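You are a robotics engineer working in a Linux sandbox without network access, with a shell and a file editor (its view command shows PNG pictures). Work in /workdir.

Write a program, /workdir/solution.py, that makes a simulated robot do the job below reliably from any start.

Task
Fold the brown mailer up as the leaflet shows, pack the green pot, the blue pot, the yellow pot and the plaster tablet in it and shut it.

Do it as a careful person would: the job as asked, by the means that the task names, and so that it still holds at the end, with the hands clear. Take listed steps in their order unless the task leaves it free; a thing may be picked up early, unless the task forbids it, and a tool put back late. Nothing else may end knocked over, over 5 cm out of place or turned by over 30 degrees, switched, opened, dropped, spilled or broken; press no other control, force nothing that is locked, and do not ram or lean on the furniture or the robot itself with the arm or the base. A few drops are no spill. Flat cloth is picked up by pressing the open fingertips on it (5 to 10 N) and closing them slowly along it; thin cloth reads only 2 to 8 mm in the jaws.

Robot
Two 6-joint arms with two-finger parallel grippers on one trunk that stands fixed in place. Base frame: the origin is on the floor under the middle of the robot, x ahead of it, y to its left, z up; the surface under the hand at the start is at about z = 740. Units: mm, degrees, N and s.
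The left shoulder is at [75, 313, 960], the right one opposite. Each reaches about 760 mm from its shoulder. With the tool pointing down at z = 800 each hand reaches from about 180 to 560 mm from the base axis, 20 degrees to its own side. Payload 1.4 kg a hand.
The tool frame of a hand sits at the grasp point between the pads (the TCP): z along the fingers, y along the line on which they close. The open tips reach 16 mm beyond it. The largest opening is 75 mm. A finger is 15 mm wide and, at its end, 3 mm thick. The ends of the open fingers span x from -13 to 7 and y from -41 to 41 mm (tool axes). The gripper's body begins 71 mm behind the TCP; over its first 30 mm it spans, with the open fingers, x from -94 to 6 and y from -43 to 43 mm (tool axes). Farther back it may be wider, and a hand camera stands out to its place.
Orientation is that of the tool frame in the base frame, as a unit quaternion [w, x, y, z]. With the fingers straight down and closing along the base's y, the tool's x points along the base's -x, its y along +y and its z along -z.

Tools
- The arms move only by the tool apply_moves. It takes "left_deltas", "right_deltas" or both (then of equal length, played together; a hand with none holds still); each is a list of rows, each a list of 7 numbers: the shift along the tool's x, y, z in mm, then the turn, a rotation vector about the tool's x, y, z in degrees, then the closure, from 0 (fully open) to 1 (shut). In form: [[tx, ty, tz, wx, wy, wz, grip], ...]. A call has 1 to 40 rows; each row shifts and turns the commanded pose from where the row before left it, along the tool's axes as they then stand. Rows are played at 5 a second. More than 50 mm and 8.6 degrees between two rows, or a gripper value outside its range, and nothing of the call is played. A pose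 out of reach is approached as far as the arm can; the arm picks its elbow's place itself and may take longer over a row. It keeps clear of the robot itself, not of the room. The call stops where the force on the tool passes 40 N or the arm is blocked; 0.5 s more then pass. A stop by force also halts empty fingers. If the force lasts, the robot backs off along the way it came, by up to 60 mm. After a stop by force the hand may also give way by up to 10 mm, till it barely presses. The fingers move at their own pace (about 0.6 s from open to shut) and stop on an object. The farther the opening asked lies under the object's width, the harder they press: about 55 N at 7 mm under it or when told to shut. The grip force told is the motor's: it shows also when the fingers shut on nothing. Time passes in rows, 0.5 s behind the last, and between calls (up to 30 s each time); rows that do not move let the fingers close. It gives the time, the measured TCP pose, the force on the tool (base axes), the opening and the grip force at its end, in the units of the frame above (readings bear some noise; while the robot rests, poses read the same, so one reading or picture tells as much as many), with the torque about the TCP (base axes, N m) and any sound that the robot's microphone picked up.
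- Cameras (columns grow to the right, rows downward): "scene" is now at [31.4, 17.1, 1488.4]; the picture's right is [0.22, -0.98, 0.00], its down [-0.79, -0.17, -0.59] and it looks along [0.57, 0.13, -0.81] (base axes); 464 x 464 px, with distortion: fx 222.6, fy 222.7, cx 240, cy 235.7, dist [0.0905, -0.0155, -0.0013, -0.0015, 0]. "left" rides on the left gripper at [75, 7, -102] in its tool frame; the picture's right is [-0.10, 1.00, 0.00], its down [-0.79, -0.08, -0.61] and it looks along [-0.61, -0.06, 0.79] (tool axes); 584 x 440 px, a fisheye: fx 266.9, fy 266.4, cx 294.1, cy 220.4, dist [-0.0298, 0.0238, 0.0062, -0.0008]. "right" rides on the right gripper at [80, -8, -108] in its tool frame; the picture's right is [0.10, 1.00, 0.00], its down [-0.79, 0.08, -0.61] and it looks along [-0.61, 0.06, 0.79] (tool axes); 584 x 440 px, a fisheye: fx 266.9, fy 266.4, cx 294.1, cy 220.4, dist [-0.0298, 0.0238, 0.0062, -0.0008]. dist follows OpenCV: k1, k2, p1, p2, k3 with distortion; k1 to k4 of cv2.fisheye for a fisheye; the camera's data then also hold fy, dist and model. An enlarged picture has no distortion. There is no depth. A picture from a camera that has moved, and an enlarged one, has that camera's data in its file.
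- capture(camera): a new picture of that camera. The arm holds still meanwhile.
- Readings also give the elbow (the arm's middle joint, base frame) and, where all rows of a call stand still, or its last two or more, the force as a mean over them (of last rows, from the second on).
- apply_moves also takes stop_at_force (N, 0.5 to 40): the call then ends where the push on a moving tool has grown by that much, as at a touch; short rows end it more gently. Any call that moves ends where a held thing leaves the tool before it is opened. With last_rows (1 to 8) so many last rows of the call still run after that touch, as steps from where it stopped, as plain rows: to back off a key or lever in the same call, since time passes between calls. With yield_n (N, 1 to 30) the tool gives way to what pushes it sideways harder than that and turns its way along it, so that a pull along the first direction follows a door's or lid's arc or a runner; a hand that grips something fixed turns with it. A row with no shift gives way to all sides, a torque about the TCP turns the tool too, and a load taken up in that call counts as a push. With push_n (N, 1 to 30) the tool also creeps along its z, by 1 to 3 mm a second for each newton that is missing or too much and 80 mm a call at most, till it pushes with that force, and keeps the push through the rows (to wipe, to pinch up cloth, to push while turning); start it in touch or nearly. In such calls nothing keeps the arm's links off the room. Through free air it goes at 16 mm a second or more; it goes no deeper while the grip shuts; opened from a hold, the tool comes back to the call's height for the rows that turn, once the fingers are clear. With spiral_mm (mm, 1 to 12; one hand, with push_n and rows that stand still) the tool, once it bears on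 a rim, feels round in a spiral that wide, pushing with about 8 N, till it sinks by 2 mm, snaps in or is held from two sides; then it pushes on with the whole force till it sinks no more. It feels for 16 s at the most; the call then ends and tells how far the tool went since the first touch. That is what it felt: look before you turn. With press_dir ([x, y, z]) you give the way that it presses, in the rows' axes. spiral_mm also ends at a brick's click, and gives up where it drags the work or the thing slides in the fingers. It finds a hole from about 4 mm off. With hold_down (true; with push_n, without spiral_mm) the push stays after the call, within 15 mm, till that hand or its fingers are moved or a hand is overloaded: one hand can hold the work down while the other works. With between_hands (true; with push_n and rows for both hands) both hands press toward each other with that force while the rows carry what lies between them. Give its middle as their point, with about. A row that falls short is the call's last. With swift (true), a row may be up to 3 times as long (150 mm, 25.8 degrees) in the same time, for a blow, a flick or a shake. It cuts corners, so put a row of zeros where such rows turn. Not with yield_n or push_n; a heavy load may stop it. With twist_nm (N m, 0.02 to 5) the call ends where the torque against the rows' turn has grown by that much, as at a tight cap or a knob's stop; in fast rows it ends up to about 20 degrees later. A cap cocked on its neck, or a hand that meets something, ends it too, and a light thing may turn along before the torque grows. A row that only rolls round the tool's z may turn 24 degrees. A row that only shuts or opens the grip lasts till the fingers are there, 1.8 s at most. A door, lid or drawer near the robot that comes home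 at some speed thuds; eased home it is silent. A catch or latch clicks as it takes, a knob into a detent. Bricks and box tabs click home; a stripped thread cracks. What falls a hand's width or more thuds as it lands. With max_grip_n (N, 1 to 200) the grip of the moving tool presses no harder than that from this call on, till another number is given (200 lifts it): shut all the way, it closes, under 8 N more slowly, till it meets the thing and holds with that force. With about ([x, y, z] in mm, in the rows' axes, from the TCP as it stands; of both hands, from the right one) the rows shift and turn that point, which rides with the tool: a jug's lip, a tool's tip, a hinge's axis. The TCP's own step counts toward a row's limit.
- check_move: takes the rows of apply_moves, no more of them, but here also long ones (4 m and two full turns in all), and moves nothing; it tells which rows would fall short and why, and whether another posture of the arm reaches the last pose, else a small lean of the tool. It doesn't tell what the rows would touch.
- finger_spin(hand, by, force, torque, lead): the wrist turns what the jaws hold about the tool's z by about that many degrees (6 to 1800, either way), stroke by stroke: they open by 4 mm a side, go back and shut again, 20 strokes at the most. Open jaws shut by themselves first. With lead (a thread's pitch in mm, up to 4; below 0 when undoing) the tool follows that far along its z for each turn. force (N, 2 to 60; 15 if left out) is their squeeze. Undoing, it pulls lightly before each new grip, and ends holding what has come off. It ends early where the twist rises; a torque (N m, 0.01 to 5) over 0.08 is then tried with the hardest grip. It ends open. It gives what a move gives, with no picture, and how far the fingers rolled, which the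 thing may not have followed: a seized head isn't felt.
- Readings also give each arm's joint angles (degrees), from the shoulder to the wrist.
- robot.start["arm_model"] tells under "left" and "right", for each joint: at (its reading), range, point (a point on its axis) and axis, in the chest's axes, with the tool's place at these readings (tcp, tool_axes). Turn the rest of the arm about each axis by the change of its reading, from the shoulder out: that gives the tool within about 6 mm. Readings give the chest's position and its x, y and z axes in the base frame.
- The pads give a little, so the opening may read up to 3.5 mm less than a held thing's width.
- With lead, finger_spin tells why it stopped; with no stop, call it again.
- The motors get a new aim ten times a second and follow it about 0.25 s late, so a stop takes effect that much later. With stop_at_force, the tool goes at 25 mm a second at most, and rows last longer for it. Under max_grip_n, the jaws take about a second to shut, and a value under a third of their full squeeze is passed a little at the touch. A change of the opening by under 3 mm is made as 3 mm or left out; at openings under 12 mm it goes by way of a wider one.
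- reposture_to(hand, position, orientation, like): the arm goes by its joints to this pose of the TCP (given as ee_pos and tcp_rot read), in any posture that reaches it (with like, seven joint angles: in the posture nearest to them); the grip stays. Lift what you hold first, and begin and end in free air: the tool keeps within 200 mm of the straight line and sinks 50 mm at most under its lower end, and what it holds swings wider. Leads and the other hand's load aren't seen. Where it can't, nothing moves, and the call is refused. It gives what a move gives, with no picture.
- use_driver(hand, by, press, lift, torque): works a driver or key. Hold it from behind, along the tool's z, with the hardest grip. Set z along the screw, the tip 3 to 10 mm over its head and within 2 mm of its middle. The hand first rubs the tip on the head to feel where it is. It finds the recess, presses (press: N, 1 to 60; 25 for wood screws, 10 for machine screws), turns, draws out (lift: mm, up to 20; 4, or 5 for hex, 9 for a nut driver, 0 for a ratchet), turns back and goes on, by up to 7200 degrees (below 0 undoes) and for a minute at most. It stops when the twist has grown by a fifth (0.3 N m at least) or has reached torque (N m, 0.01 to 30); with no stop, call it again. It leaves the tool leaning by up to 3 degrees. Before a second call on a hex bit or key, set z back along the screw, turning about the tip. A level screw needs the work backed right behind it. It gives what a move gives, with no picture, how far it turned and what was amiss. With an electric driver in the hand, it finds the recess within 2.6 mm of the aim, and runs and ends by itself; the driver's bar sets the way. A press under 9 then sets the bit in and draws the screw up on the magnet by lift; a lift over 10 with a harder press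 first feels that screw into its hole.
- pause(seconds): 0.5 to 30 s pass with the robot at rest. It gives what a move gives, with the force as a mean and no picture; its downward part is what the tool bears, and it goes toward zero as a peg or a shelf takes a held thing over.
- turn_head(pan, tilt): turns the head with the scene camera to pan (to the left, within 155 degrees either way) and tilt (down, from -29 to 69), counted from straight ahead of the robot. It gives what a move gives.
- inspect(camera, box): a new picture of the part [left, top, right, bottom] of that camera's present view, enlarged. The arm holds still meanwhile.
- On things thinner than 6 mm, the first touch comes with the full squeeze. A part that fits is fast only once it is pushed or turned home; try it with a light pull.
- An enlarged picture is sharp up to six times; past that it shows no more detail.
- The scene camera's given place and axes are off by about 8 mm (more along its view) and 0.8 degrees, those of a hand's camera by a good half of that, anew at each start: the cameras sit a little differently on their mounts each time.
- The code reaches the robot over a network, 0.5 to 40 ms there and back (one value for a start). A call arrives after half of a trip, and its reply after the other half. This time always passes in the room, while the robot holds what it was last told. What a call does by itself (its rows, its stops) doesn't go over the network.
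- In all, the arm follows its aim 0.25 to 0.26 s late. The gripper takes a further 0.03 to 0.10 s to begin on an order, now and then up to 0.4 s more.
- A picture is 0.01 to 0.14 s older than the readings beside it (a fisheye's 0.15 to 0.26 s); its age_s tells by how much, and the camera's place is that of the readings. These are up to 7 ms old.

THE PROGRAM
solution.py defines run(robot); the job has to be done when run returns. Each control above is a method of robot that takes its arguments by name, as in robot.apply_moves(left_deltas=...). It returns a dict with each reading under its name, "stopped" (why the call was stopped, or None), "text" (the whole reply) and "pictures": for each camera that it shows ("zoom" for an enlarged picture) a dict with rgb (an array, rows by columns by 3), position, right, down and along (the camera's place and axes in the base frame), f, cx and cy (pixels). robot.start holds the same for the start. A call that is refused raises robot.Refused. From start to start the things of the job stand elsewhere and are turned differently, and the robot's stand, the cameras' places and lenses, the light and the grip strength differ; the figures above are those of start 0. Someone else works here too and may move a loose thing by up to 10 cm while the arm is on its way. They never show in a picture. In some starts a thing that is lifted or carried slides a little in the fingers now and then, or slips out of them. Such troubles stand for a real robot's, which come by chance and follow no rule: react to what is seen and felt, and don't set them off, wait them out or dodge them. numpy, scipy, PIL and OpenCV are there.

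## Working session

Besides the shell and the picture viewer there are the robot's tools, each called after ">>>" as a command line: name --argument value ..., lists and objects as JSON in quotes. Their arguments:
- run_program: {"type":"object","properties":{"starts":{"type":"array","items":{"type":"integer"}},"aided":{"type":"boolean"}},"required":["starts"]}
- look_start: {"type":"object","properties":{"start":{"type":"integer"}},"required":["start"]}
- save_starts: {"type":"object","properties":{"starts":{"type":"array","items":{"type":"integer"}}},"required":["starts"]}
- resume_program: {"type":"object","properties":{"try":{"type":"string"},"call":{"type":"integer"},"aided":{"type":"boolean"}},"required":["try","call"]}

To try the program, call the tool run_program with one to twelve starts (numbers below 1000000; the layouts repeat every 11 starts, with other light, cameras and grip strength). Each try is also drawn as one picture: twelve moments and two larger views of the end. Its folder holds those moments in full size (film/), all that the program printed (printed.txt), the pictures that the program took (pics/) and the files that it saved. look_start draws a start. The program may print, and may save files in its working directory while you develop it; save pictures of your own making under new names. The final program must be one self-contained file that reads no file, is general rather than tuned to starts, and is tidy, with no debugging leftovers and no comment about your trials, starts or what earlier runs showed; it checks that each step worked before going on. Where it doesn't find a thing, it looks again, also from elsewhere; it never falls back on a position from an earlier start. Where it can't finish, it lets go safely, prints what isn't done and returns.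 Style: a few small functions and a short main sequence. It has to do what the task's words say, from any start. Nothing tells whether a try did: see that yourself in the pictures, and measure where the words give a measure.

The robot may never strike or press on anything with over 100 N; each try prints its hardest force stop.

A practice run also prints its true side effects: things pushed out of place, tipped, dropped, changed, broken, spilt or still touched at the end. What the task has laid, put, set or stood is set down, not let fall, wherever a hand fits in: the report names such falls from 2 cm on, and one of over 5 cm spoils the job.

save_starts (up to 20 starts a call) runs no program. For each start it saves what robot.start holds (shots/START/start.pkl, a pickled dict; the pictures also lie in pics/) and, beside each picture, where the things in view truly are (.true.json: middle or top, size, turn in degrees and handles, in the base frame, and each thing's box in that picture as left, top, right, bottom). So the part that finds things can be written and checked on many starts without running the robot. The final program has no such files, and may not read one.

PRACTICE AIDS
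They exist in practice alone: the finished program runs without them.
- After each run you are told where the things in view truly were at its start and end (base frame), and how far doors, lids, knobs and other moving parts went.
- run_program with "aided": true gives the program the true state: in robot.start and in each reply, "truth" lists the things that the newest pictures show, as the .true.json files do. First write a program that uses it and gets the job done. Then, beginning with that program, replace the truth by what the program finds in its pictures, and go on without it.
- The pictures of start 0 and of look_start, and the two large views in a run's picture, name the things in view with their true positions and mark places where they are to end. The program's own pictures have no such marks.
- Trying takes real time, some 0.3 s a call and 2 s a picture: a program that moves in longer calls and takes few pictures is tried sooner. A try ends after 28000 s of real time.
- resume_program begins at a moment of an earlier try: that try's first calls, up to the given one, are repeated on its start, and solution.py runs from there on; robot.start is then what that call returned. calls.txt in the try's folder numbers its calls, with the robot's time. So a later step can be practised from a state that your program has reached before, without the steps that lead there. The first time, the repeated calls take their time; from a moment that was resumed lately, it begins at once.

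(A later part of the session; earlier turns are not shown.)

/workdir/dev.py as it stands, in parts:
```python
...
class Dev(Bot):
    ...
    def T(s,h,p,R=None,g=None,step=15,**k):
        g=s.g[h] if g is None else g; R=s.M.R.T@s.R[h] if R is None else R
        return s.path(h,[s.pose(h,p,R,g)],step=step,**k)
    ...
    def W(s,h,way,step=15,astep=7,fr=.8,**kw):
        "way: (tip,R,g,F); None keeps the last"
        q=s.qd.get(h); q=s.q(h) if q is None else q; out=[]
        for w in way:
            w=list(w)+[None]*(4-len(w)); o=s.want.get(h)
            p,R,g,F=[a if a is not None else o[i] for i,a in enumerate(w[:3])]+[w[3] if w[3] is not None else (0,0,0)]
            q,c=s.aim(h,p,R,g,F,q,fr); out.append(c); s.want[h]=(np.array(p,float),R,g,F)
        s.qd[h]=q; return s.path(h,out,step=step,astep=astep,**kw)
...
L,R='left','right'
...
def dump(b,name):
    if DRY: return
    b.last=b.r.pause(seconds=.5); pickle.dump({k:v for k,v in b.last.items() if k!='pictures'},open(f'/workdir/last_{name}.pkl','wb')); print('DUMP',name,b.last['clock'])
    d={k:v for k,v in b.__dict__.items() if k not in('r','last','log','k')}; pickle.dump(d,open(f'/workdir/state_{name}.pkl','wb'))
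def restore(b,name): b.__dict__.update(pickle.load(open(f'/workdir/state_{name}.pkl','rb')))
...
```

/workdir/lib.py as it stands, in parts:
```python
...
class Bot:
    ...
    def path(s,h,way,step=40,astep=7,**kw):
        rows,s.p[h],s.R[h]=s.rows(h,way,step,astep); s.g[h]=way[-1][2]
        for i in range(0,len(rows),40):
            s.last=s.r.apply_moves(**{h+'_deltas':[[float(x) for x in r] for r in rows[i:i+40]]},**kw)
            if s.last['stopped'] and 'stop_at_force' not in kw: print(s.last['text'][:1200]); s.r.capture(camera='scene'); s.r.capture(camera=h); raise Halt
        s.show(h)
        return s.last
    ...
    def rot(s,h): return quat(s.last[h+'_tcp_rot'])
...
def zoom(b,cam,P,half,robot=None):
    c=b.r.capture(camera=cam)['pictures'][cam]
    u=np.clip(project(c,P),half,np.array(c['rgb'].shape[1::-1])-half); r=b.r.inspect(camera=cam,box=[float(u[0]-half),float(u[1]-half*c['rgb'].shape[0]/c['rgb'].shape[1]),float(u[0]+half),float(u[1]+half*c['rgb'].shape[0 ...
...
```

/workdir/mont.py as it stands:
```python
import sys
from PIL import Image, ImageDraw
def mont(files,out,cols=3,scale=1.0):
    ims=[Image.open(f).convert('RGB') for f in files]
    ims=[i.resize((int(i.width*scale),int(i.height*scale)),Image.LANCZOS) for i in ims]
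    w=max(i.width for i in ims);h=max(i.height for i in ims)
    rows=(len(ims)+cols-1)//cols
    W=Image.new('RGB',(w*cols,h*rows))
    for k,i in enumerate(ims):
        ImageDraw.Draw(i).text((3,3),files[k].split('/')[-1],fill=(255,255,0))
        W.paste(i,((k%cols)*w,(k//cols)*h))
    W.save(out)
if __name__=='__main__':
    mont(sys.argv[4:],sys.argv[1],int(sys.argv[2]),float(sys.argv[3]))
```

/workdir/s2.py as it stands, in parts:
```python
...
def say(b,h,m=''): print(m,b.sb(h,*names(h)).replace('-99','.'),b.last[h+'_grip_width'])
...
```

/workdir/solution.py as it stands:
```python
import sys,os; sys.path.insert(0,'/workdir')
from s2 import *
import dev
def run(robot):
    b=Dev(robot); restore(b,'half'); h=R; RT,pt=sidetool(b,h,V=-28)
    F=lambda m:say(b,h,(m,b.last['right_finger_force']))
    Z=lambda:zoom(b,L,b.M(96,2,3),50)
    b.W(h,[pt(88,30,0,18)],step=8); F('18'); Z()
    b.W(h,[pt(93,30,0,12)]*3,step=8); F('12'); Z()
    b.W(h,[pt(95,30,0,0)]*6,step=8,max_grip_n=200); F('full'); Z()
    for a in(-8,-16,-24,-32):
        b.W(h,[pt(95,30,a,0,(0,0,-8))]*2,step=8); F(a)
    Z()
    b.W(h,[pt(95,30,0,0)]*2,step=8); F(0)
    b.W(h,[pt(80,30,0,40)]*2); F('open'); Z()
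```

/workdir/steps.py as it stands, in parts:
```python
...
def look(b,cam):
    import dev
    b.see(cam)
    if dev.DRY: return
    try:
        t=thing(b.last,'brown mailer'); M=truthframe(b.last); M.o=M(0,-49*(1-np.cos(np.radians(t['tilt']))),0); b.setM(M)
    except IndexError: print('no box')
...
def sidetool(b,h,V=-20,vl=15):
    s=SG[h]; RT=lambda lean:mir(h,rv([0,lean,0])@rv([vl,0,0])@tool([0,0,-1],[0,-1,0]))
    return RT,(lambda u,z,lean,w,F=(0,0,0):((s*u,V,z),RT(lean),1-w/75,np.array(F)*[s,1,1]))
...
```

>>> resume_program --try "048_start0" --call 165 --aided true

```text
start 0: the program crashed; ended at 284 s after 6 calls; force stops 0; side effects: post box right side is still touched; post box right inner is still touched; post box left back ear is still touched; picture: runs/052_start0/film.png
truly, at the start (base frame, mm): brown mailer middle [416.0, 61.0, 741.0], turned -94.0 degrees; green pot middle [593.0, 257.0, 754.0], turned 108.0 degrees; brown mailer inside top [420.0, 60.0, 743.0], turned -94.0 degrees; blue pot middle [528.0, 335.0, 754.0], turned 101.0 degrees; yellow pot middle [586.0, -125.0, 754.0], turned 15.0 degrees; plaster tablet middle [559.0, -211.0, 750.0], turned -95.0 degrees; tall blue weir middle [500.0, -400.0, 784.0], turned -90.0 degrees; middle yellow weir middle [500.0, -440.0, 779.0], turned -90.0 degrees; trap lid middle [388.0, -595.0, 753.0], turned -90.0 degrees; low green weir middle [500.0, -360.0, 774.0], turned -90.0 degrees; trap tank middle [570.0, -609.0, 792.0], turned -90.0 degrees; brown mailer left inner wall middle [428.0, 246.0, 741.0], turned to 0.0 degrees (shut 90.0, open 0.0); brown mailer right inner wall middle [404.0, -125.0, 741.0], turned to 0.0 degrees (shut 90.0, open 0.0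); brown mailer left wall top middle [426.0, 218.0, 741.0], turned to 0.0 degrees (shut 90.0, open 0.0); plate middle [680.0, 690.0, 831.0], turned 90.0 degrees; brown mailer left front ear middle [351.0, 186.0, 741.0], turned to -0.0 degrees (shut 90.0, open 0.0)
truly, at the end (base frame, mm): brown mailer middle [434.0, -5.0, 742.0], turned -80.0 degrees; green pot middle [400.0, 377.0, 754.0], turned 125.0 degrees; brown mailer inside top [438.0, -5.0, 743.0], turned -80.0 degrees; blue pot middle [330.0, 376.0, 754.0], turned 113.0 degrees; yellow pot middle [329.0, -299.0, 754.0], turned -4.0 degrees; plaster tablet middle [331.0, -367.0, 750.0], turned -116.0 degrees; brown mailer right wall top middle [451.0, -104.0, 794.0], turned to 66.5 degrees (shut 90.0, open 0.0); brown mailer right front ear middle [419.0, -109.0, 769.0], turned to 89.4 degrees (shut 90.0, open 0.0); brown mailer right inner wall middle [450.0, -100.0, 771.0], turned to 109.9 degrees (shut 90.0, open 0.0); brown mailer right outer wall middle [451.0, -107.0, 767.0], turned to 89.7 degrees (shut 90.0, open 0.0); brown mailer left front ear middle [385.0, 85.0, 769.0], turned to 96.9 degrees (shut 90.0, open 0.0); brown mailer left back ear middle [448.0, 97.0, 768.0], turned to 95.3 degrees (shut 90.0, open 0.0); brown mailer right back ear middle [481.0, -99.0, 768.0], turned to 89.5 degrees (shut 90.0, open 0.0); brown mailer left outer wall middle [412.0, 122.0, 742.0], turned to 0.5 degrees (shut 90.0, open 0.0); brown mailer left lid wing middle [475.0, 113.0, 840.0], turned to 0.8 degrees (shut 90.0, open 0.0); brown mailer right lid wing middle [512.0, -104.0, 840.0], turned to 0.4 degrees (shut 90.0, open 0.0)
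truly, parts that move: brown mailer left inner wall turns from 90 (shut) to 0 (open) degrees: 0 at the start, 0 to 0 on the way, 0 at the end; brown mailer right inner wall turns from 90 (shut) to 0 (open) degrees: 0 at the start, 0 to 111.9 on the way, 109.9 at the end; brown mailer left wall top turns from 90 (shut) to 0 (open) degrees: 0 at the start, 0 to 0 on the way, -0 at the end; brown mailer left front ear turns from 90 (shut) to 0 (open) degrees: -0 at the start, -0 to 105 on the way, 96.9 at the end; brown mailer right wall top turns from 90 (shut) to 0 (open) degrees: 71.3 at the start, 66.5 to 79.5 on the way, 66.5 at the end; brown mailer right front ear turns from 90 (shut) to 0 (open) degrees: 99 at the start, 89.4 to 99 on the way, 89.4 at the end; brown mailer right outer wall turns from 90 (shut) to 0 (open) degrees: 89.8 at the start, 89.7 to 90 on the way, 89.7 at the end; brown mailer left back ear turns from 90 (shut) to 0 (open) degrees: 97.5 at the start, 95.3 to 97.5 on the way, 95.3 at the end
('18', 1.7) tip[ 80 -13  41] [90, 80, 70, 96, 93, 93, 86, 0] box[0 1 1] yaw-82.0 tilt0 19.3
clock: 283.8
left_ee_pos: [419.5, 72.4, 797.0]
left_tcp_rot: [0.249, 0.675, -0.639, 0.273]
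left_ft_force: [-1.2, -0.7, 0.8]
left_wrist_torque: [-0.1, -0.05, 0.0]
left_grip_width: 14.0
left_finger_force: 0.4
left_joint angles: [13.2, 40.0, 0.0, 117.3, 7.0, 49.0, 112.1]
left_elbow: [245.0, 257.1, 1162.0]
right_ee_pos: [430.7, -100.8, 797.6]
right_tcp_rot: [0.157, -0.054, 0.986, 0.027]
right_ft_force: [1.6, 1.1, 0.2]
right_wrist_torque: [-0.08, -0.04, -0.06]
right_grip_width: 8.6
right_finger_force: 34.4
right_joint angles: [28.0, 35.6, 0.0, 100.5, 26.2, 94.7, 21.0]
right_elbow: [213.2, -219.0, 1175.0]
right joints allow a turn about the tool's z of: [100.0, -140.0]
chest position: [-0.2, 0.0, 959.8]
chest axes: [[1.0, 0.0, 0.0], [0.0, 1.0, 0.0], [0.0, 0.0, 1.0]]
head pan, tilt: [12.5, 54.0]
stopped in row 3 (right hand): the held thing left the tool; the commanded pose is now the measured one
Traceback (most recent call last):
  File "solution.py", line 9, in run
    b.W(h,[pt(93,30,0,12)]*3,step=8); F('12'); Z()
    ~~~^^^^^^^^^^^^^^^^^^^^^^^^^^^^^
  File "/workdir/dev.py", line 45, in W
    s.qd[h]=q; return s.path(h,out,step=step,astep=astep,**kw)
                      ~~~~~~^^^^^^^^^^^^^^^^^^^^^^^^^^^^^^^^^^
  File "/workdir/lib.py", line 29, in path
    if s.last['stopped'] and 'stop_at_force' not in kw: print(s.last['text'][:1200]); s.r.capture(camera='scene'); s.r.capture(camera=h); raise Halt
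                                                                                                                                          ^^^^^^^^^^
lib.Halt
```

```bash
cd /workdir; sed -i "/pt(93,30,0,12)/d" solution.py; ls runs/052_start0/pics
```

```text
209_left.json
209_left.png
210_zoom.json
210_zoom.png
212_scene.json
212_scene.png
213_right.json
213_right.png
```

>>> resume_program --try "048_start0" --call 165 --aided true

```text
start 0: the program ran to its end; ended at 292 s after 16 calls; force stops 0; side effects: post box right inner is still touched; post box left front ear is still touched; post box left back ear is still touched; picture: runs/053_start0/film.png
truly, at the start (base frame, mm): brown mailer middle [416.0, 61.0, 741.0], turned -94.0 degrees; green pot middle [593.0, 257.0, 754.0], turned 108.0 degrees; brown mailer inside top [420.0, 60.0, 743.0], turned -94.0 degrees; blue pot middle [528.0, 335.0, 754.0], turned 101.0 degrees; yellow pot middle [586.0, -125.0, 754.0], turned 15.0 degrees; plaster tablet middle [559.0, -211.0, 750.0], turned -95.0 degrees; tall blue weir middle [500.0, -400.0, 784.0], turned -90.0 degrees; middle yellow weir middle [500.0, -440.0, 779.0], turned -90.0 degrees; trap lid middle [388.0, -595.0, 753.0], turned -90.0 degrees; low green weir middle [500.0, -360.0, 774.0], turned -90.0 degrees; trap tank middle [570.0, -609.0, 792.0], turned -90.0 degrees; brown mailer left inner wall middle [428.0, 246.0, 741.0], turned to 0.0 degrees (shut 90.0, open 0.0); brown mailer right inner wall middle [404.0, -125.0, 741.0], turned to 0.0 degrees (shut 90.0, open 0.0); brown mailer left wall top middle [426.0, 218.0, 741.0], turned to 0.0 degrees (shut 90.0, open 0.0); plate middle [680.0, 690.0, 831.0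], turned 90.0 degrees; brown mailer left front ear middle [351.0, 186.0, 741.0], turned to -0.0 degrees (shut 90.0, open 0.0)
truly, at the end (base frame, mm): brown mailer middle [438.0, -4.0, 741.0], turned -80.0 degrees; green pot middle [400.0, 377.0, 754.0], turned 125.0 degrees; brown mailer inside top [442.0, -3.0, 743.0], turned -80.0 degrees; blue pot middle [330.0, 376.0, 754.0], turned 113.0 degrees; yellow pot middle [329.0, -299.0, 754.0], turned -4.0 degrees; plaster tablet middle [331.0, -367.0, 750.0], turned -116.0 degrees; brown mailer right front ear middle [429.0, -107.0, 765.0], turned to 89.4 degrees (shut 90.0, open 0.0); brown mailer right wall top middle [457.0, -108.0, 795.0], turned to 49.2 degrees (shut 90.0, open 0.0); brown mailer right inner wall middle [453.0, -88.0, 781.0], turned to 88.4 degrees (shut 90.0, open 0.0); brown mailer left front ear middle [394.0, 84.0, 765.0], turned to 105.0 degrees (shut 90.0, open 0.0); brown mailer right outer wall middle [457.0, -108.0, 767.0], turned to 84.0 degrees (shut 90.0, open 0.0); brown mailer left back ear middle [450.0, 99.0, 767.0], turned to 92.3 degrees (shut 90.0, open 0.0); brown mailer right back ear middle [486.0, -97.0, 767.0], turned to 88.4 degrees (shut 90.0, open 0.0); brown mailer left outer wall middle [415.0, 123.0, 742.0], turned to 1.0 degrees (shut 90.0, open 0.0); brown mailer left lid wing middle [476.0, 115.0, 840.0], turned to 0.8 degrees (shut 90.0, open 0.0); brown mailer left wall top middle [410.0, 152.0, 742.0], turned to -0.0 degrees (shut 90.0, open 0.0)
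truly, parts that move: brown mailer left inner wall turns from 90 (shut) to 0 (open) degrees: 0 at the start, 0 to 0 on the way, 0 at the end; brown mailer right inner wall turns from 90 (shut) to 0 (open) degrees: 0 at the start, 0 to 120.6 on the way, 88.4 at the end; brown mailer left wall top turns from 90 (shut) to 0 (open) degrees: 0 at the start, 0 to 0 on the way, -0 at the end; brown mailer left front ear turns from 90 (shut) to 0 (open) degrees: -0 at the start, -0 to 107 on the way, 105 at the end; brown mailer right wall top turns from 90 (shut) to 0 (open) degrees: 71.3 at the start, 49.2 to 79.5 on the way, 49.2 at the end; brown mailer right front ear turns from 90 (shut) to 0 (open) degrees: 99 at the start, 89.4 to 99 on the way, 89.4 at the end; brown mailer right outer wall turns from 90 (shut) to 0 (open) degrees: 89.8 at the start, 84 to 90.8 on the way, 84 at the end; brown mailer left back ear turns from 90 (shut) to 0 (open) degrees: 97.5 at the start, 92.3 to 97.5 on the way, 92.3 at the end
('18', 1.7) tip[ 80 -13  41] [90, 80, 70, 96, 93, 93, 86, 0] box[0 1 1] yaw-82.0 tilt0 19.3
('full', 52.3) tip[ 91 -13  41] [91, 78, 88, 96, 93, 93, 86, 0] box[0 1 1] yaw-82.0 tilt0 11.9
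(-8, 55.1) tip[ 90 -14  39] [91, 77, 90, 96, 94, 93, 86, 0] box[0 1 1] yaw-82.0 tilt0 12.5
(-16, 55.0) tip[ 90 -15  39] [91, 76, 91, 96, 95, 93, 86, 0] box[0 1 1] yaw-82.0 tilt0 14.6
(-24, 55.1) tip[ 92 -15  38] [90, 68, 112, 90, 90, 93, 86, 0] box[-1  1  1] yaw-82.0 tilt0 13.1
KEY the right forearm leant on something, up to 20 N 
(-32, 54.8) tip[88 -5 50] [90, 68, 112, 90, 90, 93, 86, 0] box[-2  7  8] yaw-79.0 tilt4 13.3
KEY the right forearm leant on something, up to 22 N 
(0, 33.4) tip[92 -5 42] [90, 58, 121, 90, 90, 93, 86, 0] box[-3  6  1] yaw-80.0 tilt0 8.2
('open', 0.6) tip[ 70 -14  38] [84, 49, 88, 89, 88, 93, 86, 0] box[-2  5  1] yaw-80.0 tilt0 40.2
```

```bash
cd /workdir; ls runs/053_start0/pics; python3 mont.py m.png 2 1 runs/053_start0/pics/*zoom.png | tail -1; python3 -c "
from PIL import Image; print(Image.open('/workdir/m.png').size)"
```

```text
209_left.json
209_left.png
210_zoom.json
210_zoom.png
212_left.json
212_left.png
213_zoom.json
213_zoom.png
218_left.json
218_left.png
219_zoom.json
219_zoom.png
222_left.json
222_left.png
223_zoom.json
223_zoom.png
(1168, 1168)
```

View /workdir/m.png

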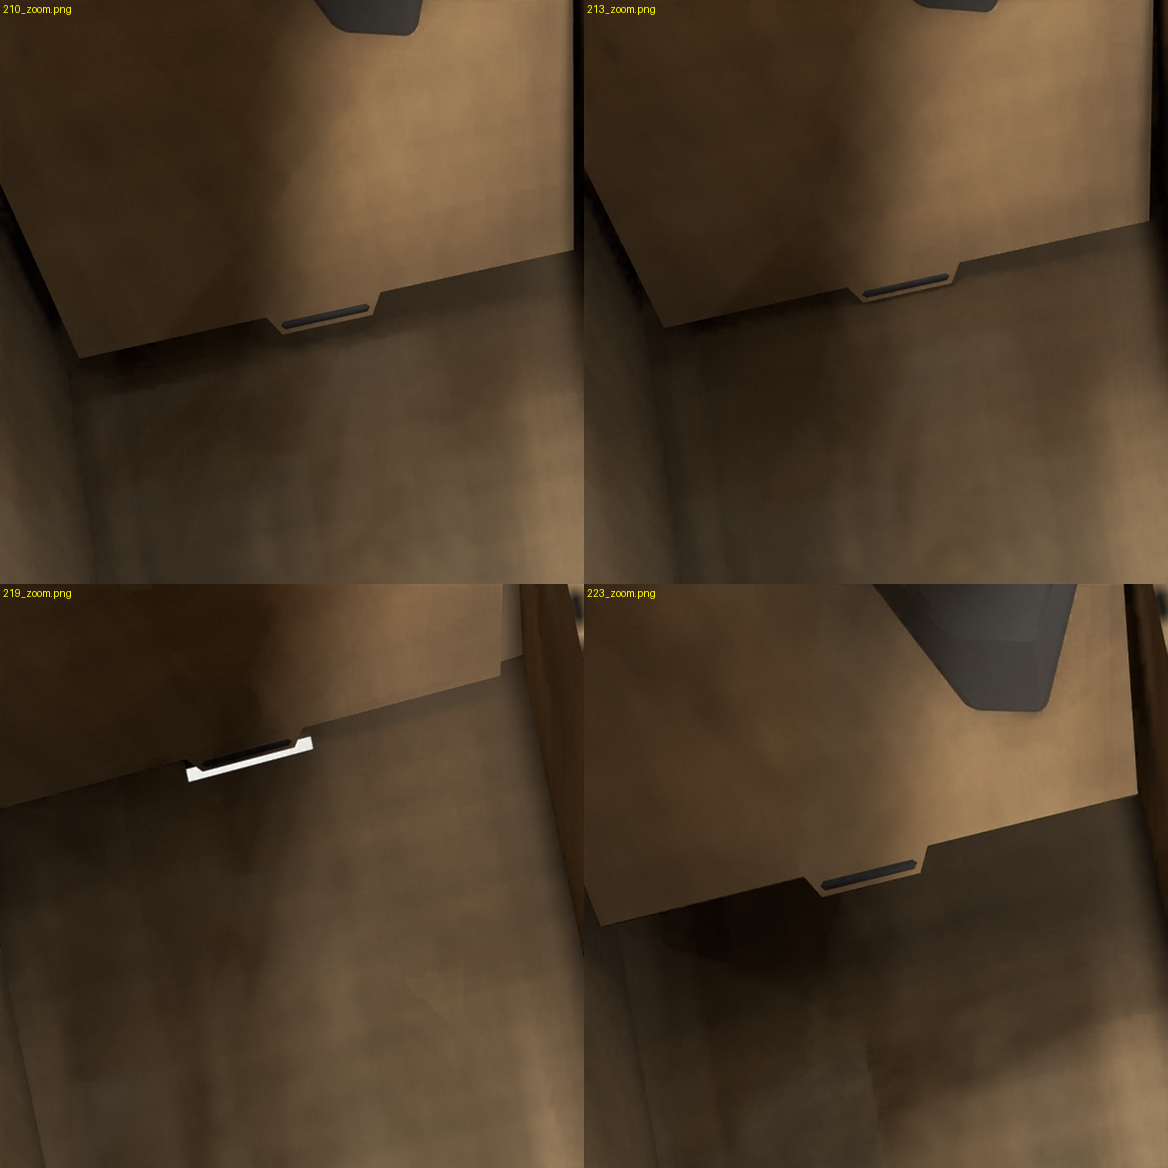

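```bash
cd /workdir
cat > solution.py <<'EOF'
import sys,os; sys.path.insert(0,'/workdir')
from s2 import *
import dev
def run(robot):
    b=Dev(robot); restore(b,'half'); h=R; RT,pt=sidetool(b,h,V=-22)
    F=lambda m:say(b,h,(m,b.last['right_finger_force'],round(float(np.degrees(np.arcsin(-(b.M.R.T@b.rot(h))[0,2]))))))
    b.W(h,[pt(88,16,0,18)],step=8); F('18')
    for n in(12,25):
        b.W(h,[pt(94,16,5,0)]*2+[pt(95,16,5,0)]*8,step=8,max_grip_n=n); F(n)
        for a in(-5,-12,-20):
            b.W(h,[pt(95,16,a,0,(0,0,-10))]*3,step=8); F(a)
        zoom(b,L,b.M(96,2,3),30)
        b.W(h,[pt(88,16,0,20)]*3,step=8); F('open')
EOF
```

```text
(no output)
```

>>> resume_program --try "048_start0" --call 165 --aided true

```text
start 0: the program ran to its end; ended at 301 s after 15 calls; force stops 0; side effects: post box left front ear is still touched; post box left back ear is still touched; picture: runs/054_start0/film.png
truly, at the start (base frame, mm): brown mailer middle [416.0, 61.0, 741.0], turned -94.0 degrees; green pot middle [593.0, 257.0, 754.0], turned 108.0 degrees; brown mailer inside top [420.0, 60.0, 743.0], turned -94.0 degrees; blue pot middle [528.0, 335.0, 754.0], turned 101.0 degrees; yellow pot middle [586.0, -125.0, 754.0], turned 15.0 degrees; plaster tablet middle [559.0, -211.0, 750.0], turned -95.0 degrees; tall blue weir middle [500.0, -400.0, 784.0], turned -90.0 degrees; middle yellow weir middle [500.0, -440.0, 779.0], turned -90.0 degrees; trap lid middle [388.0, -595.0, 753.0], turned -90.0 degrees; low green weir middle [500.0, -360.0, 774.0], turned -90.0 degrees; trap tank middle [570.0, -609.0, 792.0], turned -90.0 degrees; brown mailer left inner wall middle [428.0, 246.0, 741.0], turned to 0.0 degrees (shut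 90.0, open 0.0); brown mailer right inner wall middle [404.0, -125.0, 741.0], turned to 0.0 degrees (shut 90.0, open 0.0); brown mailer left wall top middle [426.0, 218.0, 741.0], turned to 0.0 degrees (shut 90.0, open 0.0); plate middle [680.0, 690.0, 831.0], turned 90.0 degrees; brown mailer left front ear middle [351.0, 186.0, 741.0], turned to -0.0 degrees (shut 90.0, open 0.0)
truly, at the end (base frame, mm): brown mailer middle [436.0, -4.0, 741.0], turned -80.0 degrees; green pot middle [400.0, 377.0, 754.0], turned 125.0 degrees; brown mailer inside top [440.0, -4.0, 743.0], turned -80.0 degrees; blue pot middle [330.0, 376.0, 754.0], turned 113.0 degrees; yellow pot middle [329.0, -299.0, 754.0], turned -4.0 degrees; plaster tablet middle [331.0, -367.0, 750.0], turned -116.0 degrees; brown mailer right front ear middle [426.0, -107.0, 765.0], turned to 90.0 degrees (shut 90.0, open 0.0); brown mailer right outer wall middle [454.0, -106.0, 767.0], turned to 90.2 degrees (shut 90.0, open 0.0); brown mailer right inner wall middle [452.0, -99.0, 770.0], turned to 107.0 degrees (shut 90.0, open 0.0); brown mailer left front ear middle [393.0, 83.0, 765.0], turned to 106.8 degrees (shut 90.0, open 0.0); brown mailer right wall top middle [453.0, -103.0, 794.0], turned to 71.9 degrees (shut 90.0, open 0.0); brown mailer left back ear middle [450.0, 97.0, 767.0], turned to 95.7 degrees (shut 90.0, open 0.0); brown mailer right back ear middle [483.0, -98.0, 767.0], turned to 90.1 degrees (shut 90.0, open 0.0); brown mailer left outer wall middle [415.0, 123.0, 742.0], turned to 0.8 degrees (shut 90.0, open 0.0); brown mailer left lid wing middle [476.0, 114.0, 840.0], turned to 0.8 degrees (shut 90.0, open 0.0); brown mailer left wall top middle [410.0, 151.0, 742.0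], turned to -0.0 degrees (shut 90.0, open 0.0)
truly, parts that move: brown mailer left inner wall turns from 90 (shut) to 0 (open) degrees: 0 at the start, 0 to 0 on the way, 0 at the end; brown mailer right inner wall turns from 90 (shut) to 0 (open) degrees: 0 at the start, 0 to 111.5 on the way, 107 at the end; brown mailer left wall top turns from 90 (shut) to 0 (open) degrees: 0 at the start, 0 to 0 on the way, -0 at the end; brown mailer left front ear turns from 90 (shut) to 0 (open) degrees: -0 at the start, -0 to 108 on the way, 106.8 at the end; brown mailer right wall top turns from 90 (shut) to 0 (open) degrees: 71.3 at the start, 64 to 82.7 on the way, 71.9 at the end; brown mailer right front ear turns from 90 (shut) to 0 (open) degrees: 99 at the start, 89.4 to 99 on the way, 90 at the end; brown mailer right outer wall turns from 90 (shut) to 0 (open) degrees: 89.8 at the start, 88.9 to 90.7 on the way, 90.2 at the end; brown mailer left back ear turns from 90 (shut) to 0 (open) degrees: 97.5 at the start, 95.7 to 98.5 on the way, 95.7 at the end
('18', 6.8, 1) tip[ 80 -13  27] [90, 83, 81, 96, 93, 93, 86, 0] box[-1  2  1] yaw-81.0 tilt0 17.6
(12, 8.9, 5) tip[ 92 -12  27] [90, 76, 92, 94, 92, 93, 86, 0] box[-1  2  1] yaw-81.0 tilt0 14.8
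(-5, 13.6, -3) tip[ 90 -15  24] [91, 74, 95, 95, 93, 93, 86, 0] box[-1  2  1] yaw-81.0 tilt0 15.7
KEY the right forearm leant on something, up to 7 N 
(-12, 10.3, -11) tip[ 94 -15  20] [90, 69, 111, 90, 90, 93, 86, 0] box[-1  2  1] yaw-81.0 tilt0 14.3
KEY the right forearm leant on something, up to 15 N 
(-20, 15.2, -14) tip[91  0 22] [90, 69, 111, 90, 90, 93, 86, 0] box[-4 10  2] yaw-77.0 tilt1 15.4
KEY the right forearm leant on something, up to 14 N 
('open', 1.1, 1) tip[ 81 -18  15] [89, 64, 102, 89, 90, 93, 86, 0] box[-2  5  1] yaw-79.0 tilt0 21.0
(25, 26.6, 5) tip[ 93 -19  15] [90, 68, 112, 90, 90, 93, 86, 0] box[-2  5  2] yaw-79.0 tilt0 10.1
(-5, 37.4, -3) tip[ 92 -22  13] [90, 69, 111, 90, 90, 93, 86, 0] box[-2  4  1] yaw-80.0 tilt0 8.9
(-12, 29.2, -8) tip[ 92 -21  13] [90, 71, 109, 90, 90, 93, 86, 0] box[-2  5  1] yaw-79.0 tilt0 11.9
(-20, 27.7, -15) tip[ 94 -21  12] [90, 73, 107, 90, 90, 93, 86, 0] box[-2  5  1] yaw-79.0 tilt0 17.5
('open', 0.0, 0) tip[ 87 -21  14] [90, 72, 107, 90, 90, 93, 86, 0] box[-3  3  1] yaw-80.0 tilt0 19.7
```

```bash
cd /workdir; cat >> solution.py <<'EOF'
    b.W(h,[pt(87,50,0,24),pt(87,80,0,24)],step=15); F('up'); dump(b,'caught'); zoom(b,L,b.M(96,2,3),30)
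    b.side[h]=0; RT,pt=sidetool(b,h,V=-5)
    b.W(h,[pt(99,80,0,0),pt(99,80,0,0),pt(99,80,0,0),pt(99,65,0,0)],step=15); look(b,h); b.W(h,[pt(98,60,0,0),pt(98,56,0,0)],step=4); F('top')
    for N in(3,6,10,15,22):
        b.W(h,[pt(98,55,0,0,(0,0,-N))],step=8); F(N)
    b.W(h,[pt(98,55,0,0),pt(98,80,0,0)],step=15); F('off'); zoom(b,L,b.M(96,2,3),30)
EOF
```

```text
(no output)
```

>>> resume_program --try "048_start0" --call 165 --aided true

```text
start 0: the program ran to its end; ended at 315 s after 30 calls; force stops 0; side effects: post box left front ear is still touched; post box flap is still touched; picture: runs/055_start0/film.png
truly, at the start (base frame, mm): brown mailer middle [416.0, 61.0, 741.0], turned -94.0 degrees; green pot middle [593.0, 257.0, 754.0], turned 108.0 degrees; brown mailer inside top [420.0, 60.0, 743.0], turned -94.0 degrees; blue pot middle [528.0, 335.0, 754.0], turned 101.0 degrees; yellow pot middle [586.0, -125.0, 754.0], turned 15.0 degrees; plaster tablet middle [559.0, -211.0, 750.0], turned -95.0 degrees; tall blue weir middle [500.0, -400.0, 784.0], turned -90.0 degrees; middle yellow weir middle [500.0, -440.0, 779.0], turned -90.0 degrees; trap lid middle [388.0, -595.0, 753.0], turned -90.0 degrees; low green weir middle [500.0, -360.0, 774.0], turned -90.0 degrees; trap tank middle [570.0, -609.0, 792.0], turned -90.0 degrees; brown mailer left inner wall middle [428.0, 246.0, 741.0], turned to 0.0 degrees (shut 90.0, open 0.0); brown mailer right inner wall middle [404.0, -125.0, 741.0], turned to 0.0 degrees (shut 90.0, open 0.0); brown mailer left wall top middle [426.0, 218.0, 741.0], turned to 0.0 degrees (shut 90.0, open 0.0); plate middle [680.0, 690.0, 831.0], turned 90.0 degrees; brown mailer left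 front ear middle [351.0, 186.0, 741.0], turned to -0.0 degrees (shut 90.0, open 0.0)
truly, at the end (base frame, mm): brown mailer middle [436.0, -5.0, 741.0], turned -81.0 degrees; green pot middle [400.0, 377.0, 754.0], turned 125.0 degrees; brown mailer inside top [440.0, -4.0, 743.0], turned -81.0 degrees; blue pot middle [330.0, 376.0, 754.0], turned 113.0 degrees; yellow pot middle [329.0, -299.0, 754.0], turned -4.0 degrees; plaster tablet middle [331.0, -367.0, 750.0], turned -116.0 degrees; brown mailer left front ear middle [393.0, 83.0, 765.0], turned to 106.6 degrees (shut 90.0, open 0.0); brown mailer right wall top middle [452.0, -104.0, 793.0], turned to 80.5 degrees (shut 90.0, open 0.0); brown mailer left back ear middle [449.0, 97.0, 767.0], turned to 94.7 degrees (shut 90.0, open 0.0); brown mailer right inner wall middle [452.0, -100.0, 769.0], turned to 98.6 degrees (shut 90.0, open 0.0); brown mailer right outer wall middle [453.0, -107.0, 767.0], turned to 89.5 degrees (shut 90.0, open 0.0); brown mailer right front ear middle [425.0, -108.0, 765.0], turned to 89.7 degrees (shut 90.0, open 0.0); brown mailer left outer wall middle [415.0, 122.0, 742.0], turned to 0.8 degrees (shut 90.0, open 0.0); brown mailer right lid wing middle [510.0, -104.0, 840.0], turned to 0.4 degrees (shut 90.0, open 0.0); brown mailer right back ear middle [481.0, -99.0, 767.0], turned to 89.6 degrees (shut 90.0, open 0.0); brown mailer left lid wing middle [474.0, 113.0, 840.0], turned to 0.8 degrees (shut 90.0, open 0.0)
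truly, parts that move: brown mailer left inner wall turns from 90 (shut) to 0 (open) degrees: 0 at the start, 0 to 0 on the way, 0 at the end; brown mailer right inner wall turns from 90 (shut) to 0 (open) degrees: 0 at the start, 0 to 109.1 on the way, 98.6 at the end; brown mailer left wall top turns from 90 (shut) to 0 (open) degrees: 0 at the start, 0 to 0 on the way, -0 at the end; brown mailer left front ear turns from 90 (shut) to 0 (open) degrees: -0 at the start, -0 to 106.7 on the way, 106.6 at the end; brown mailer right wall top turns from 90 (shut) to 0 (open) degrees: 71.3 at the start, 69.6 to 84.2 on the way, 80.5 at the end; brown mailer right front ear turns from 90 (shut) to 0 (open) degrees: 99 at the start, 89.5 to 99 on the way, 89.7 at the end; brown mailer right outer wall turns from 90 (shut) to 0 (open) degrees: 89.8 at the start, 89.5 to 90.7 on the way, 89.5 at the end; brown mailer left back ear turns from 90 (shut) to 0 (open) degrees: 97.5 at the start, 94.7 to 99.2 on the way, 94.7 at the end
('18', 3.4, 1) tip[ 81 -11  32] [90, 84, 79, 96, 93, 93, 86, 0] box[-1  2  1] yaw-81.0 tilt0 16.9
(12, 8.4, 6) tip[ 91 -11  32] [90, 80, 85, 95, 93, 93, 86, 0] box[-1  2  1] yaw-81.0 tilt0 15.1
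(-5, 14.9, -3) tip[ 89 -13  29] [91, 79, 87, 96, 93, 93, 86, 0] box[-1  2  1] yaw-81.0 tilt0 16.3
(-12, 14.3, -9) tip[ 89 -13  28] [91, 77, 90, 96, 94, 93, 86, 0] box[-1  2  1] yaw-81.0 tilt0 18.5
KEY the right forearm leant on something, up to 16 N 
(-20, 8.2, -17) tip[90 -8 27] [91, 70, 102, 94, 93, 93, 86, 0] box[-1  4  1] yaw-80.0 tilt0 19.7
KEY the right forearm leant on something, up to 16 N 
('open', 1.1, 1) tip[ 81 -21  14] [90, 70, 98, 94, 93, 93, 86, 0] box[-2  3  1] yaw-80.0 tilt0 20.6
(25, 29.1, 5) tip[ 94 -21  14] [90, 71, 109, 90, 89, 93, 86, 0] box[-2  3  1] yaw-80.0 tilt0 10.0
(-5, 24.6, -3) tip[ 93 -24  12] [90, 71, 109, 90, 90, 93, 86, 0] box[-2  3  1] yaw-81.0 tilt0 9.2
(-12, 29.1, -8) tip[ 93 -22  12] [90, 73, 108, 90, 90, 93, 86, 0] box[-1  4  1] yaw-80.0 tilt0 12.0
(-20, 29.3, -15) tip[ 94 -22  11] [90, 75, 106, 90, 90, 93, 86, 0] box[-1  4  2] yaw-80.0 tilt0 17.4
('open', 0.3, 0) tip[ 87 -22  14] [90, 75, 104, 90, 90, 93, 86, 0] box[-2  3  1] yaw-81.0 tilt0 20.4
('up', 0.0, 0) tip[ 88 -24  78] [90, 75, 104, 90, 90, 93, 86, 0] box[-2  3  1] yaw-81.0 tilt0 24.4
DUMP caught 303.8
('top', 35.4, 0) tip[98 -7 59] [90, 75, 104, 90, 90, 93, 86, 0] box[0 0 1] yaw-81.0 tilt0 0.0
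(3, 35.1, 0) tip[98 -3 57] [90, 75, 104, 90, 90, 93, 86, 0] box[0 0 1] yaw-81.0 tilt0 0.0
(6, 35.6, 0) tip[98 -3 56] [90, 75, 104, 90, 90, 93, 86, 0] box[0 0 1] yaw-81.0 tilt0 0.0
(10, 35.6, 0) tip[98 -3 55] [90, 78, 101, 90, 90, 93, 86, 0] box[0 0 1] yaw-81.0 tilt0 0.0
KEY heard click
(15, 35.8, 0) tip[98 -3 54] [90, 80, 99, 90, 90, 93, 86, 0] box[0 0 1] yaw-81.0 tilt0 0.0
(22, 35.3, 0) tip[98 -6 51] [90, 80, 99, 90, 90, 93, 86, 0] box[0 0 1] yaw-81.0 tilt0 0.0
('off', 35.8, 0) tip[101 -12  76] [90, 80, 99, 90, 90, 93, 86, 0] box[0 0 1] yaw-81.0 tilt0 0.0
```

```bash
cd /workdir
ls runs/055_start0/film; grep -n pause runs/055_start0/calls.txt | tail -2; python3 mont.py m.png 2 1 runs/054_start0/film/0[5-8]*
```

```text
00_280s.png
01_280s.png
02_296s.png
03_296s.png
04_296s.png
05_296s.png
06_313s.png
07_313s.png
08_313s.png
09_313s.png
10_315s.png
11_315s.png
165:165 281.0 s pause
182:182 303.8 s pause
```

View /workdir/m.png

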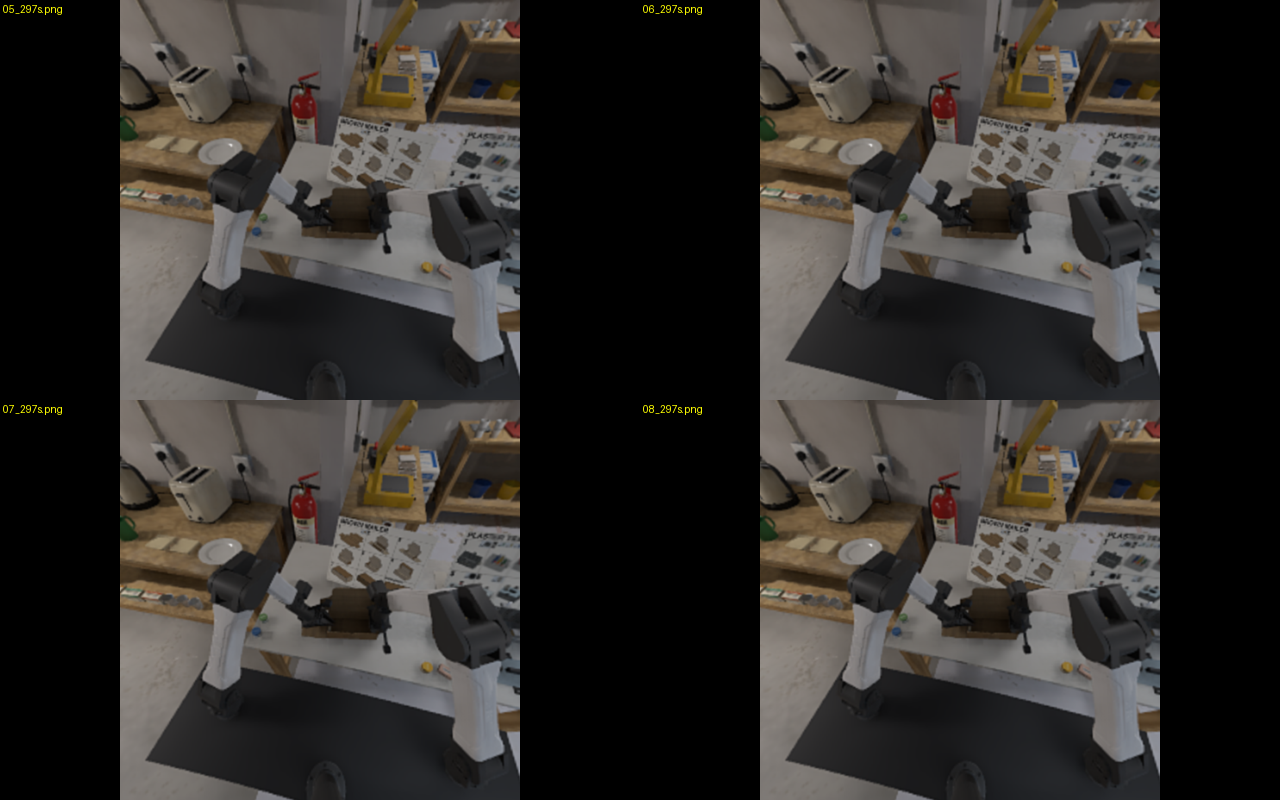

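```bash
cd /workdir; cat clear.py dry.py kin.py
```

```text
"""Static clearance tools in the mailer frame."""
import pickle,numpy as np
from scipy.spatial import cKDTree
from lib import *
from dev import sph
from scipy.spatial.distance import cdist
from dry import envelope,hand,finger_pts,BODY
from kin import Kin
ST=pickle.load(open('/workdir/shots/0/start.pkl','rb')); K={h:Kin(ST,h) for h in('left','right')}
def conf(h,M,tip,R,w=0,side=0):
    "returns dict with hand cloud, arm cloud (base frame), joints, error, margin"
    R=M.R@R; p=M(*tip)-R@np.array([1,side*w/2,16]); k=K[h]
    q0=np.array([np.degrees(np.arctan2(p[1]-k.pt[0][1],p[0]-k.pt[0][0])),35,80,50,90,0.])
    q,e,m=k.ik(p,R,q0); pts=k.fk(q)[2]
    A=np.vstack([np.linspace(pts[i],pts[i+1],8) for i in(1,2,3,4)])
    return dict(E=envelope(p,R,w,pts),H=hand(p,R,w),A=A,q=q,e=e,m=m if e<1 else -e)
def gap(a,b,r=40):
    t=cKDTree(a['H']); u=cKDTree(b['H'])
    return dict(hh=t.query(b['H'])[0].min(),ha=t.query(b['A'])[0].min()-r,ah=u.query(a['A'])[0].min()-r,aa=cKDTree(a['A']).query(b['A'])[0].min()-2*r)
def rnd(d): return {k:round(v) for k,v in d.items()}
def egap(a,b):
    (A,r),(B,s)=a['E'],b['E']; return (cdist(A,B)-r[:,None]-s).min()
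from dev import spin
import model
def dense(w):
    P=[]
    zs=np.array([16,8,0,-10,-20,-30,-40,-48,-58,-70]); x0=[-4,-9,-15,-24,-36,-50,-70,-92,-94,-94]; t0=[2,4,6,9,13,18,23,25,25,25]
    for z in np.r_[16:-20:-4,-20:-71:-8]:
        a,t=np.interp(-z,-zs,x0),np.interp(-z,-zs,t0)
        for x in np.linspace(a,6,int((6-a)/5)+2):
            for s in(-1,1):
                for y in(w/2,w/2+t): P.append([x,s*y,z])
    return np.vstack([P,BODY])
_D={}
def handm(tip,Q,w=0,side=0):
    if w not in _D: _D[w]=dense(w)
    return (_D[w]-[1,side*w/2,16])@Q.T+tip
def boxgap(H,A,skip=()):
    t=cKDTree(H); return min((t.query(C)[0].min()-1.5,n) for n,C in model.clouds(A).items() if n not in skip)
"""Kinematic dry run of solution.py: joint margins, table clearance and hand-hand clearance."""
import sys,json,pickle,runpy,numpy as np
from scipy.spatial.distance import cdist
from scipy.spatial.transform import Rotation as Ro
from kin import Kin
def finger_pts(w):
    P=[]
    for z,x0,t in [(16,-4,2),(8,-9,4),(0,-15,6),(-10,-24,9),(-20,-36,13),(-30,-50,18),(-40,-70,23),(-48,-92,25),(-58,-94,25),(-70,-94,25)]:
        for x in np.linspace(x0,6,int((6-x0)/12)+2):
            for s in(-1,1):
                for y in(w/2,w/2+t): P.append([x,s*y,z])
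    return np.array(P)
def box(x,y,z,st=14):
    g=[np.linspace(a,b,int((b-a)/st)+2) for a,b in(x,y,z)]; P=np.stack(np.meshgrid(*g),-1).reshape(-1,3)
    return P[np.any([(P[:,i]==g[i][0])|(P[:,i]==g[i][-1]) for i in range(3)],0)]
BODY=np.vstack([box((-94,6),(-43,43),(-90,-62)),box((-82,-8),(-36,36),(-150,-90)),box((58,104),(-24,24),(-135,-95)),box((0,60),(-8,8),(-140,-125))])
def hand(p,R,w): return np.vstack([finger_pts(w),BODY])@R.T+p
def envelope(p,R,w,pts):
    F=finger_pts(w); H=hand(p,R,w); A=[np.linspace(pts[i],pts[i+1],n) for i,n in((1,8),(2,14),(3,6),(4,4))]
    return np.vstack([H]+A),np.r_[np.full(len(F),7.),np.where(BODY[:,0]>7,7.,14.),np.full(28,54.),np.full(4,25.)]
PART=['fin']*len(finger_pts(0))+['cam' if x>7 else 'body' for x in BODY[:,0]]+['upper']*8+['fore']*14+['w1']*6+['w2']*4
class Refused(Exception): pass
class Fake:
    Refused=Refused; phys=True
    def __init__(s,n,start=None):
        st=pickle.load(open(f'/workdir/shots/{n}/start.pkl','rb')); s.k={h:Kin(st,h) for h in('left','right')}
        s.pics=dict(st['pictures'],zoom=st['pictures']['scene']); s.start=start or st; s.start.setdefault('truth',json.load(open(f'/workdir/shots/{n}/pics/000_scene.true.json'))['things']+[dict(name='brown mailer '+x,now=0) for x in ('front wall','back wall','lid')])
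        s.q={h:np.array(s.start[h+'_joint angles'])[[0,1,3,4,5,6]] for h in s.k}
        s.p={h:s.k[h].fk(s.q[h])[0] for h in s.k}; s.R={h:s.k[h].fk(s.q[h])[1] for h in s.k}; s.w={h:75. for h in s.k}; s.n=0; s.t=0
    def reply(s,**k):
        r=dict(s.start); r['clock']=round(s.t,1)
        for h in s.k:
            q=Ro.from_matrix(s.R[h]).as_quat(); r[h+'_ee_pos']=s.p[h].tolist(); r[h+'_tcp_rot']=[q[3],*q[:3]]; r[h+'_joint angles']=np.insert(s.q[h],2,0).round(1).tolist(); r[h+'_grip_width']=s.w[h]
        r['pictures']=s.pics; return r
    def cloud(s,h):
        P,r=envelope(s.p[h],s.R[h],s.w[h],s.k[h].fk(s.q[h])[2]); return P,r
    def apply_moves(s,left_deltas=None,right_deltas=None,**k):
        s.n+=1; D={h:d for h,d in(('left',left_deltas),('right',right_deltas)) if d}; n=len(list(D.values())[0]); assert n<=40; s.t+=.2*n+.5
        bad={}
        for i in range(n):
            for h,d in D.items():
                r=np.array(d[i]); assert np.linalg.norm(r[:3])<=50 and np.linalg.norm(r[3:6])<=8.6,r
                s.p[h]=s.p[h]+s.R[h]@r[:3]; s.R[h]=s.R[h]@Ro.from_rotvec(np.radians(r[3:6])).as_matrix(); s.w[h]=75*(1-r[6])
                s.q[h],e,m=s.k[h].ik(s.p[h],s.R[h],s.q[h])
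                if e>1 or m<3: bad[h+' joints']=(s.q[h].round().tolist(),round(e))
                P=s.cloud(h)[0]; tipz=(s.p[h][2]+(s.R[h]@np.array([[0,0],[s.w[h]/2,-s.w[h]/2],[16,16]]))[2]).min()
                H=hand(s.p[h],s.R[h],s.w[h]); body=H[((H-s.p[h])@s.R[h][:,2])<-25][:,2].min()+max(0,740-tipz)
                if body<748 and s.phys: bad[h+' body z']=round(body-740)
            (A,a),(B,b)=s.cloud('left'),s.cloud('right'); D2=cdist(A,B)-a[:,None]-b; soft=np.isin(PART,['fin','cam'])*(0 if s.phys else 99); D2=D2+soft[:,None]+soft; d=D2.min(); ia,ib=divmod(D2.argmin(),len(B))
            if d<0: bad['gap']=min(bad.get('gap',(99,)),(round(d),PART[ia],PART[ib],i))
            for h in D:
                P,r=s.cloud(h); e=(np.linalg.norm(np.maximum(0,np.maximum([-60,-380,880]-P,P-[130,380,925])),axis=1)-np.minimum(r,45))[np.array(PART)!='upper'].min()
                if e<0: bad[h+' plate']=round(e)
        if bad: print('!! call',s.n,bad)
        return s.reply()
    def __getattr__(s,name):
        def f(**k): s.n+=1; return s.reply()
        return f
if __name__=='__main__':
    import io,contextlib,dev
    dev.DRY=True
    for phys in(False,True):
        f=Fake(int(sys.argv[1])) if sys.argv[1].isdigit() else Fake(0,pickle.load(open(f'/workdir/last_{sys.argv[1]}.pkl','rb')))
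        f.phys=phys; out=io.StringIO()
        if phys: dev.KP[:]=1e9
        try:
            with contextlib.redirect_stdout(out): runpy.run_path(sys.argv[2] if len(sys.argv)>2 else 'solution.py')['run'](f)
        finally:
            print('\n'.join(l for l in out.getvalue().split('\n') if l.startswith('!!'))); print('phys' if phys else 'cmd','calls',f.n,'time',round(f.t))
import numpy as np,pickle
from scipy.spatial.transform import Rotation as Ro
J=[0,1,3,4,5,6]
def rot(a,t):
    K=np.array([[0,-a[2],a[1]],[a[2],0,-a[0]],[-a[1],a[0],0]]); return np.eye(3)+np.sin(t)*K+(1-np.cos(t))*K@K
class Kin:
    def __init__(s,start,h):
        m=start['arm_model'][h]; c=np.array(start['chest position'])
        s.q0=np.array(m['at'])[J]; s.pt=np.array(m['point'])[J]+c; s.ax=np.array(m['axis'])[J]; s.ax/=np.linalg.norm(s.ax,axis=1)[:,None]
        s.lim=np.array(m['range'])[J]; s.tcp=np.array(m['tcp'])+c; s.R0=Ro.from_matrix(np.array(m['tool_axes']).T).as_matrix()
    def fk(s,q):
        R=np.eye(3);t=np.zeros(3);pts=[];axs=[]
        for i in range(6):
            pts.append(R@s.pt[i]+t); axs.append(R@s.ax[i])
            Q=rot(s.ax[i],np.radians(q[i]-s.q0[i])); t=t+R@(s.pt[i]-Q@s.pt[i]); R=R@Q
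        return R@s.tcp+t,R@s.R0,np.array(pts),np.array(axs)
    def jac(s,q):
        p,R,pts,axs=s.fk(q); return np.vstack([np.cross(axs,p-pts).T,axs.T])
    def ik(s,p,R,q=None,n=60):
        q=np.array([20,35,80,50,90,0.]) if q is None else np.array(q,float)
        for i in range(n):
            a,A,pts,axs=s.fk(q); e=np.r_[p-a,200*Ro.from_matrix(R@A.T).as_rotvec()]
            if np.linalg.norm(e)<0.05: break
            Jm=np.vstack([np.cross(axs,a-pts).T,200*axs.T])
            d=np.degrees(np.linalg.solve(Jm.T@Jm+25*np.eye(6),Jm.T@e)); q=q+d*min(1,20/np.abs(d).max())
            q[:5]=np.clip(q[:5],s.lim[:5,0],s.lim[:5,1])
        q[5]=(q[5]+180)%360-180
        return q,np.linalg.norm(e),np.minimum(q-s.lim[:,0],s.lim[:,1]-q).min()
```

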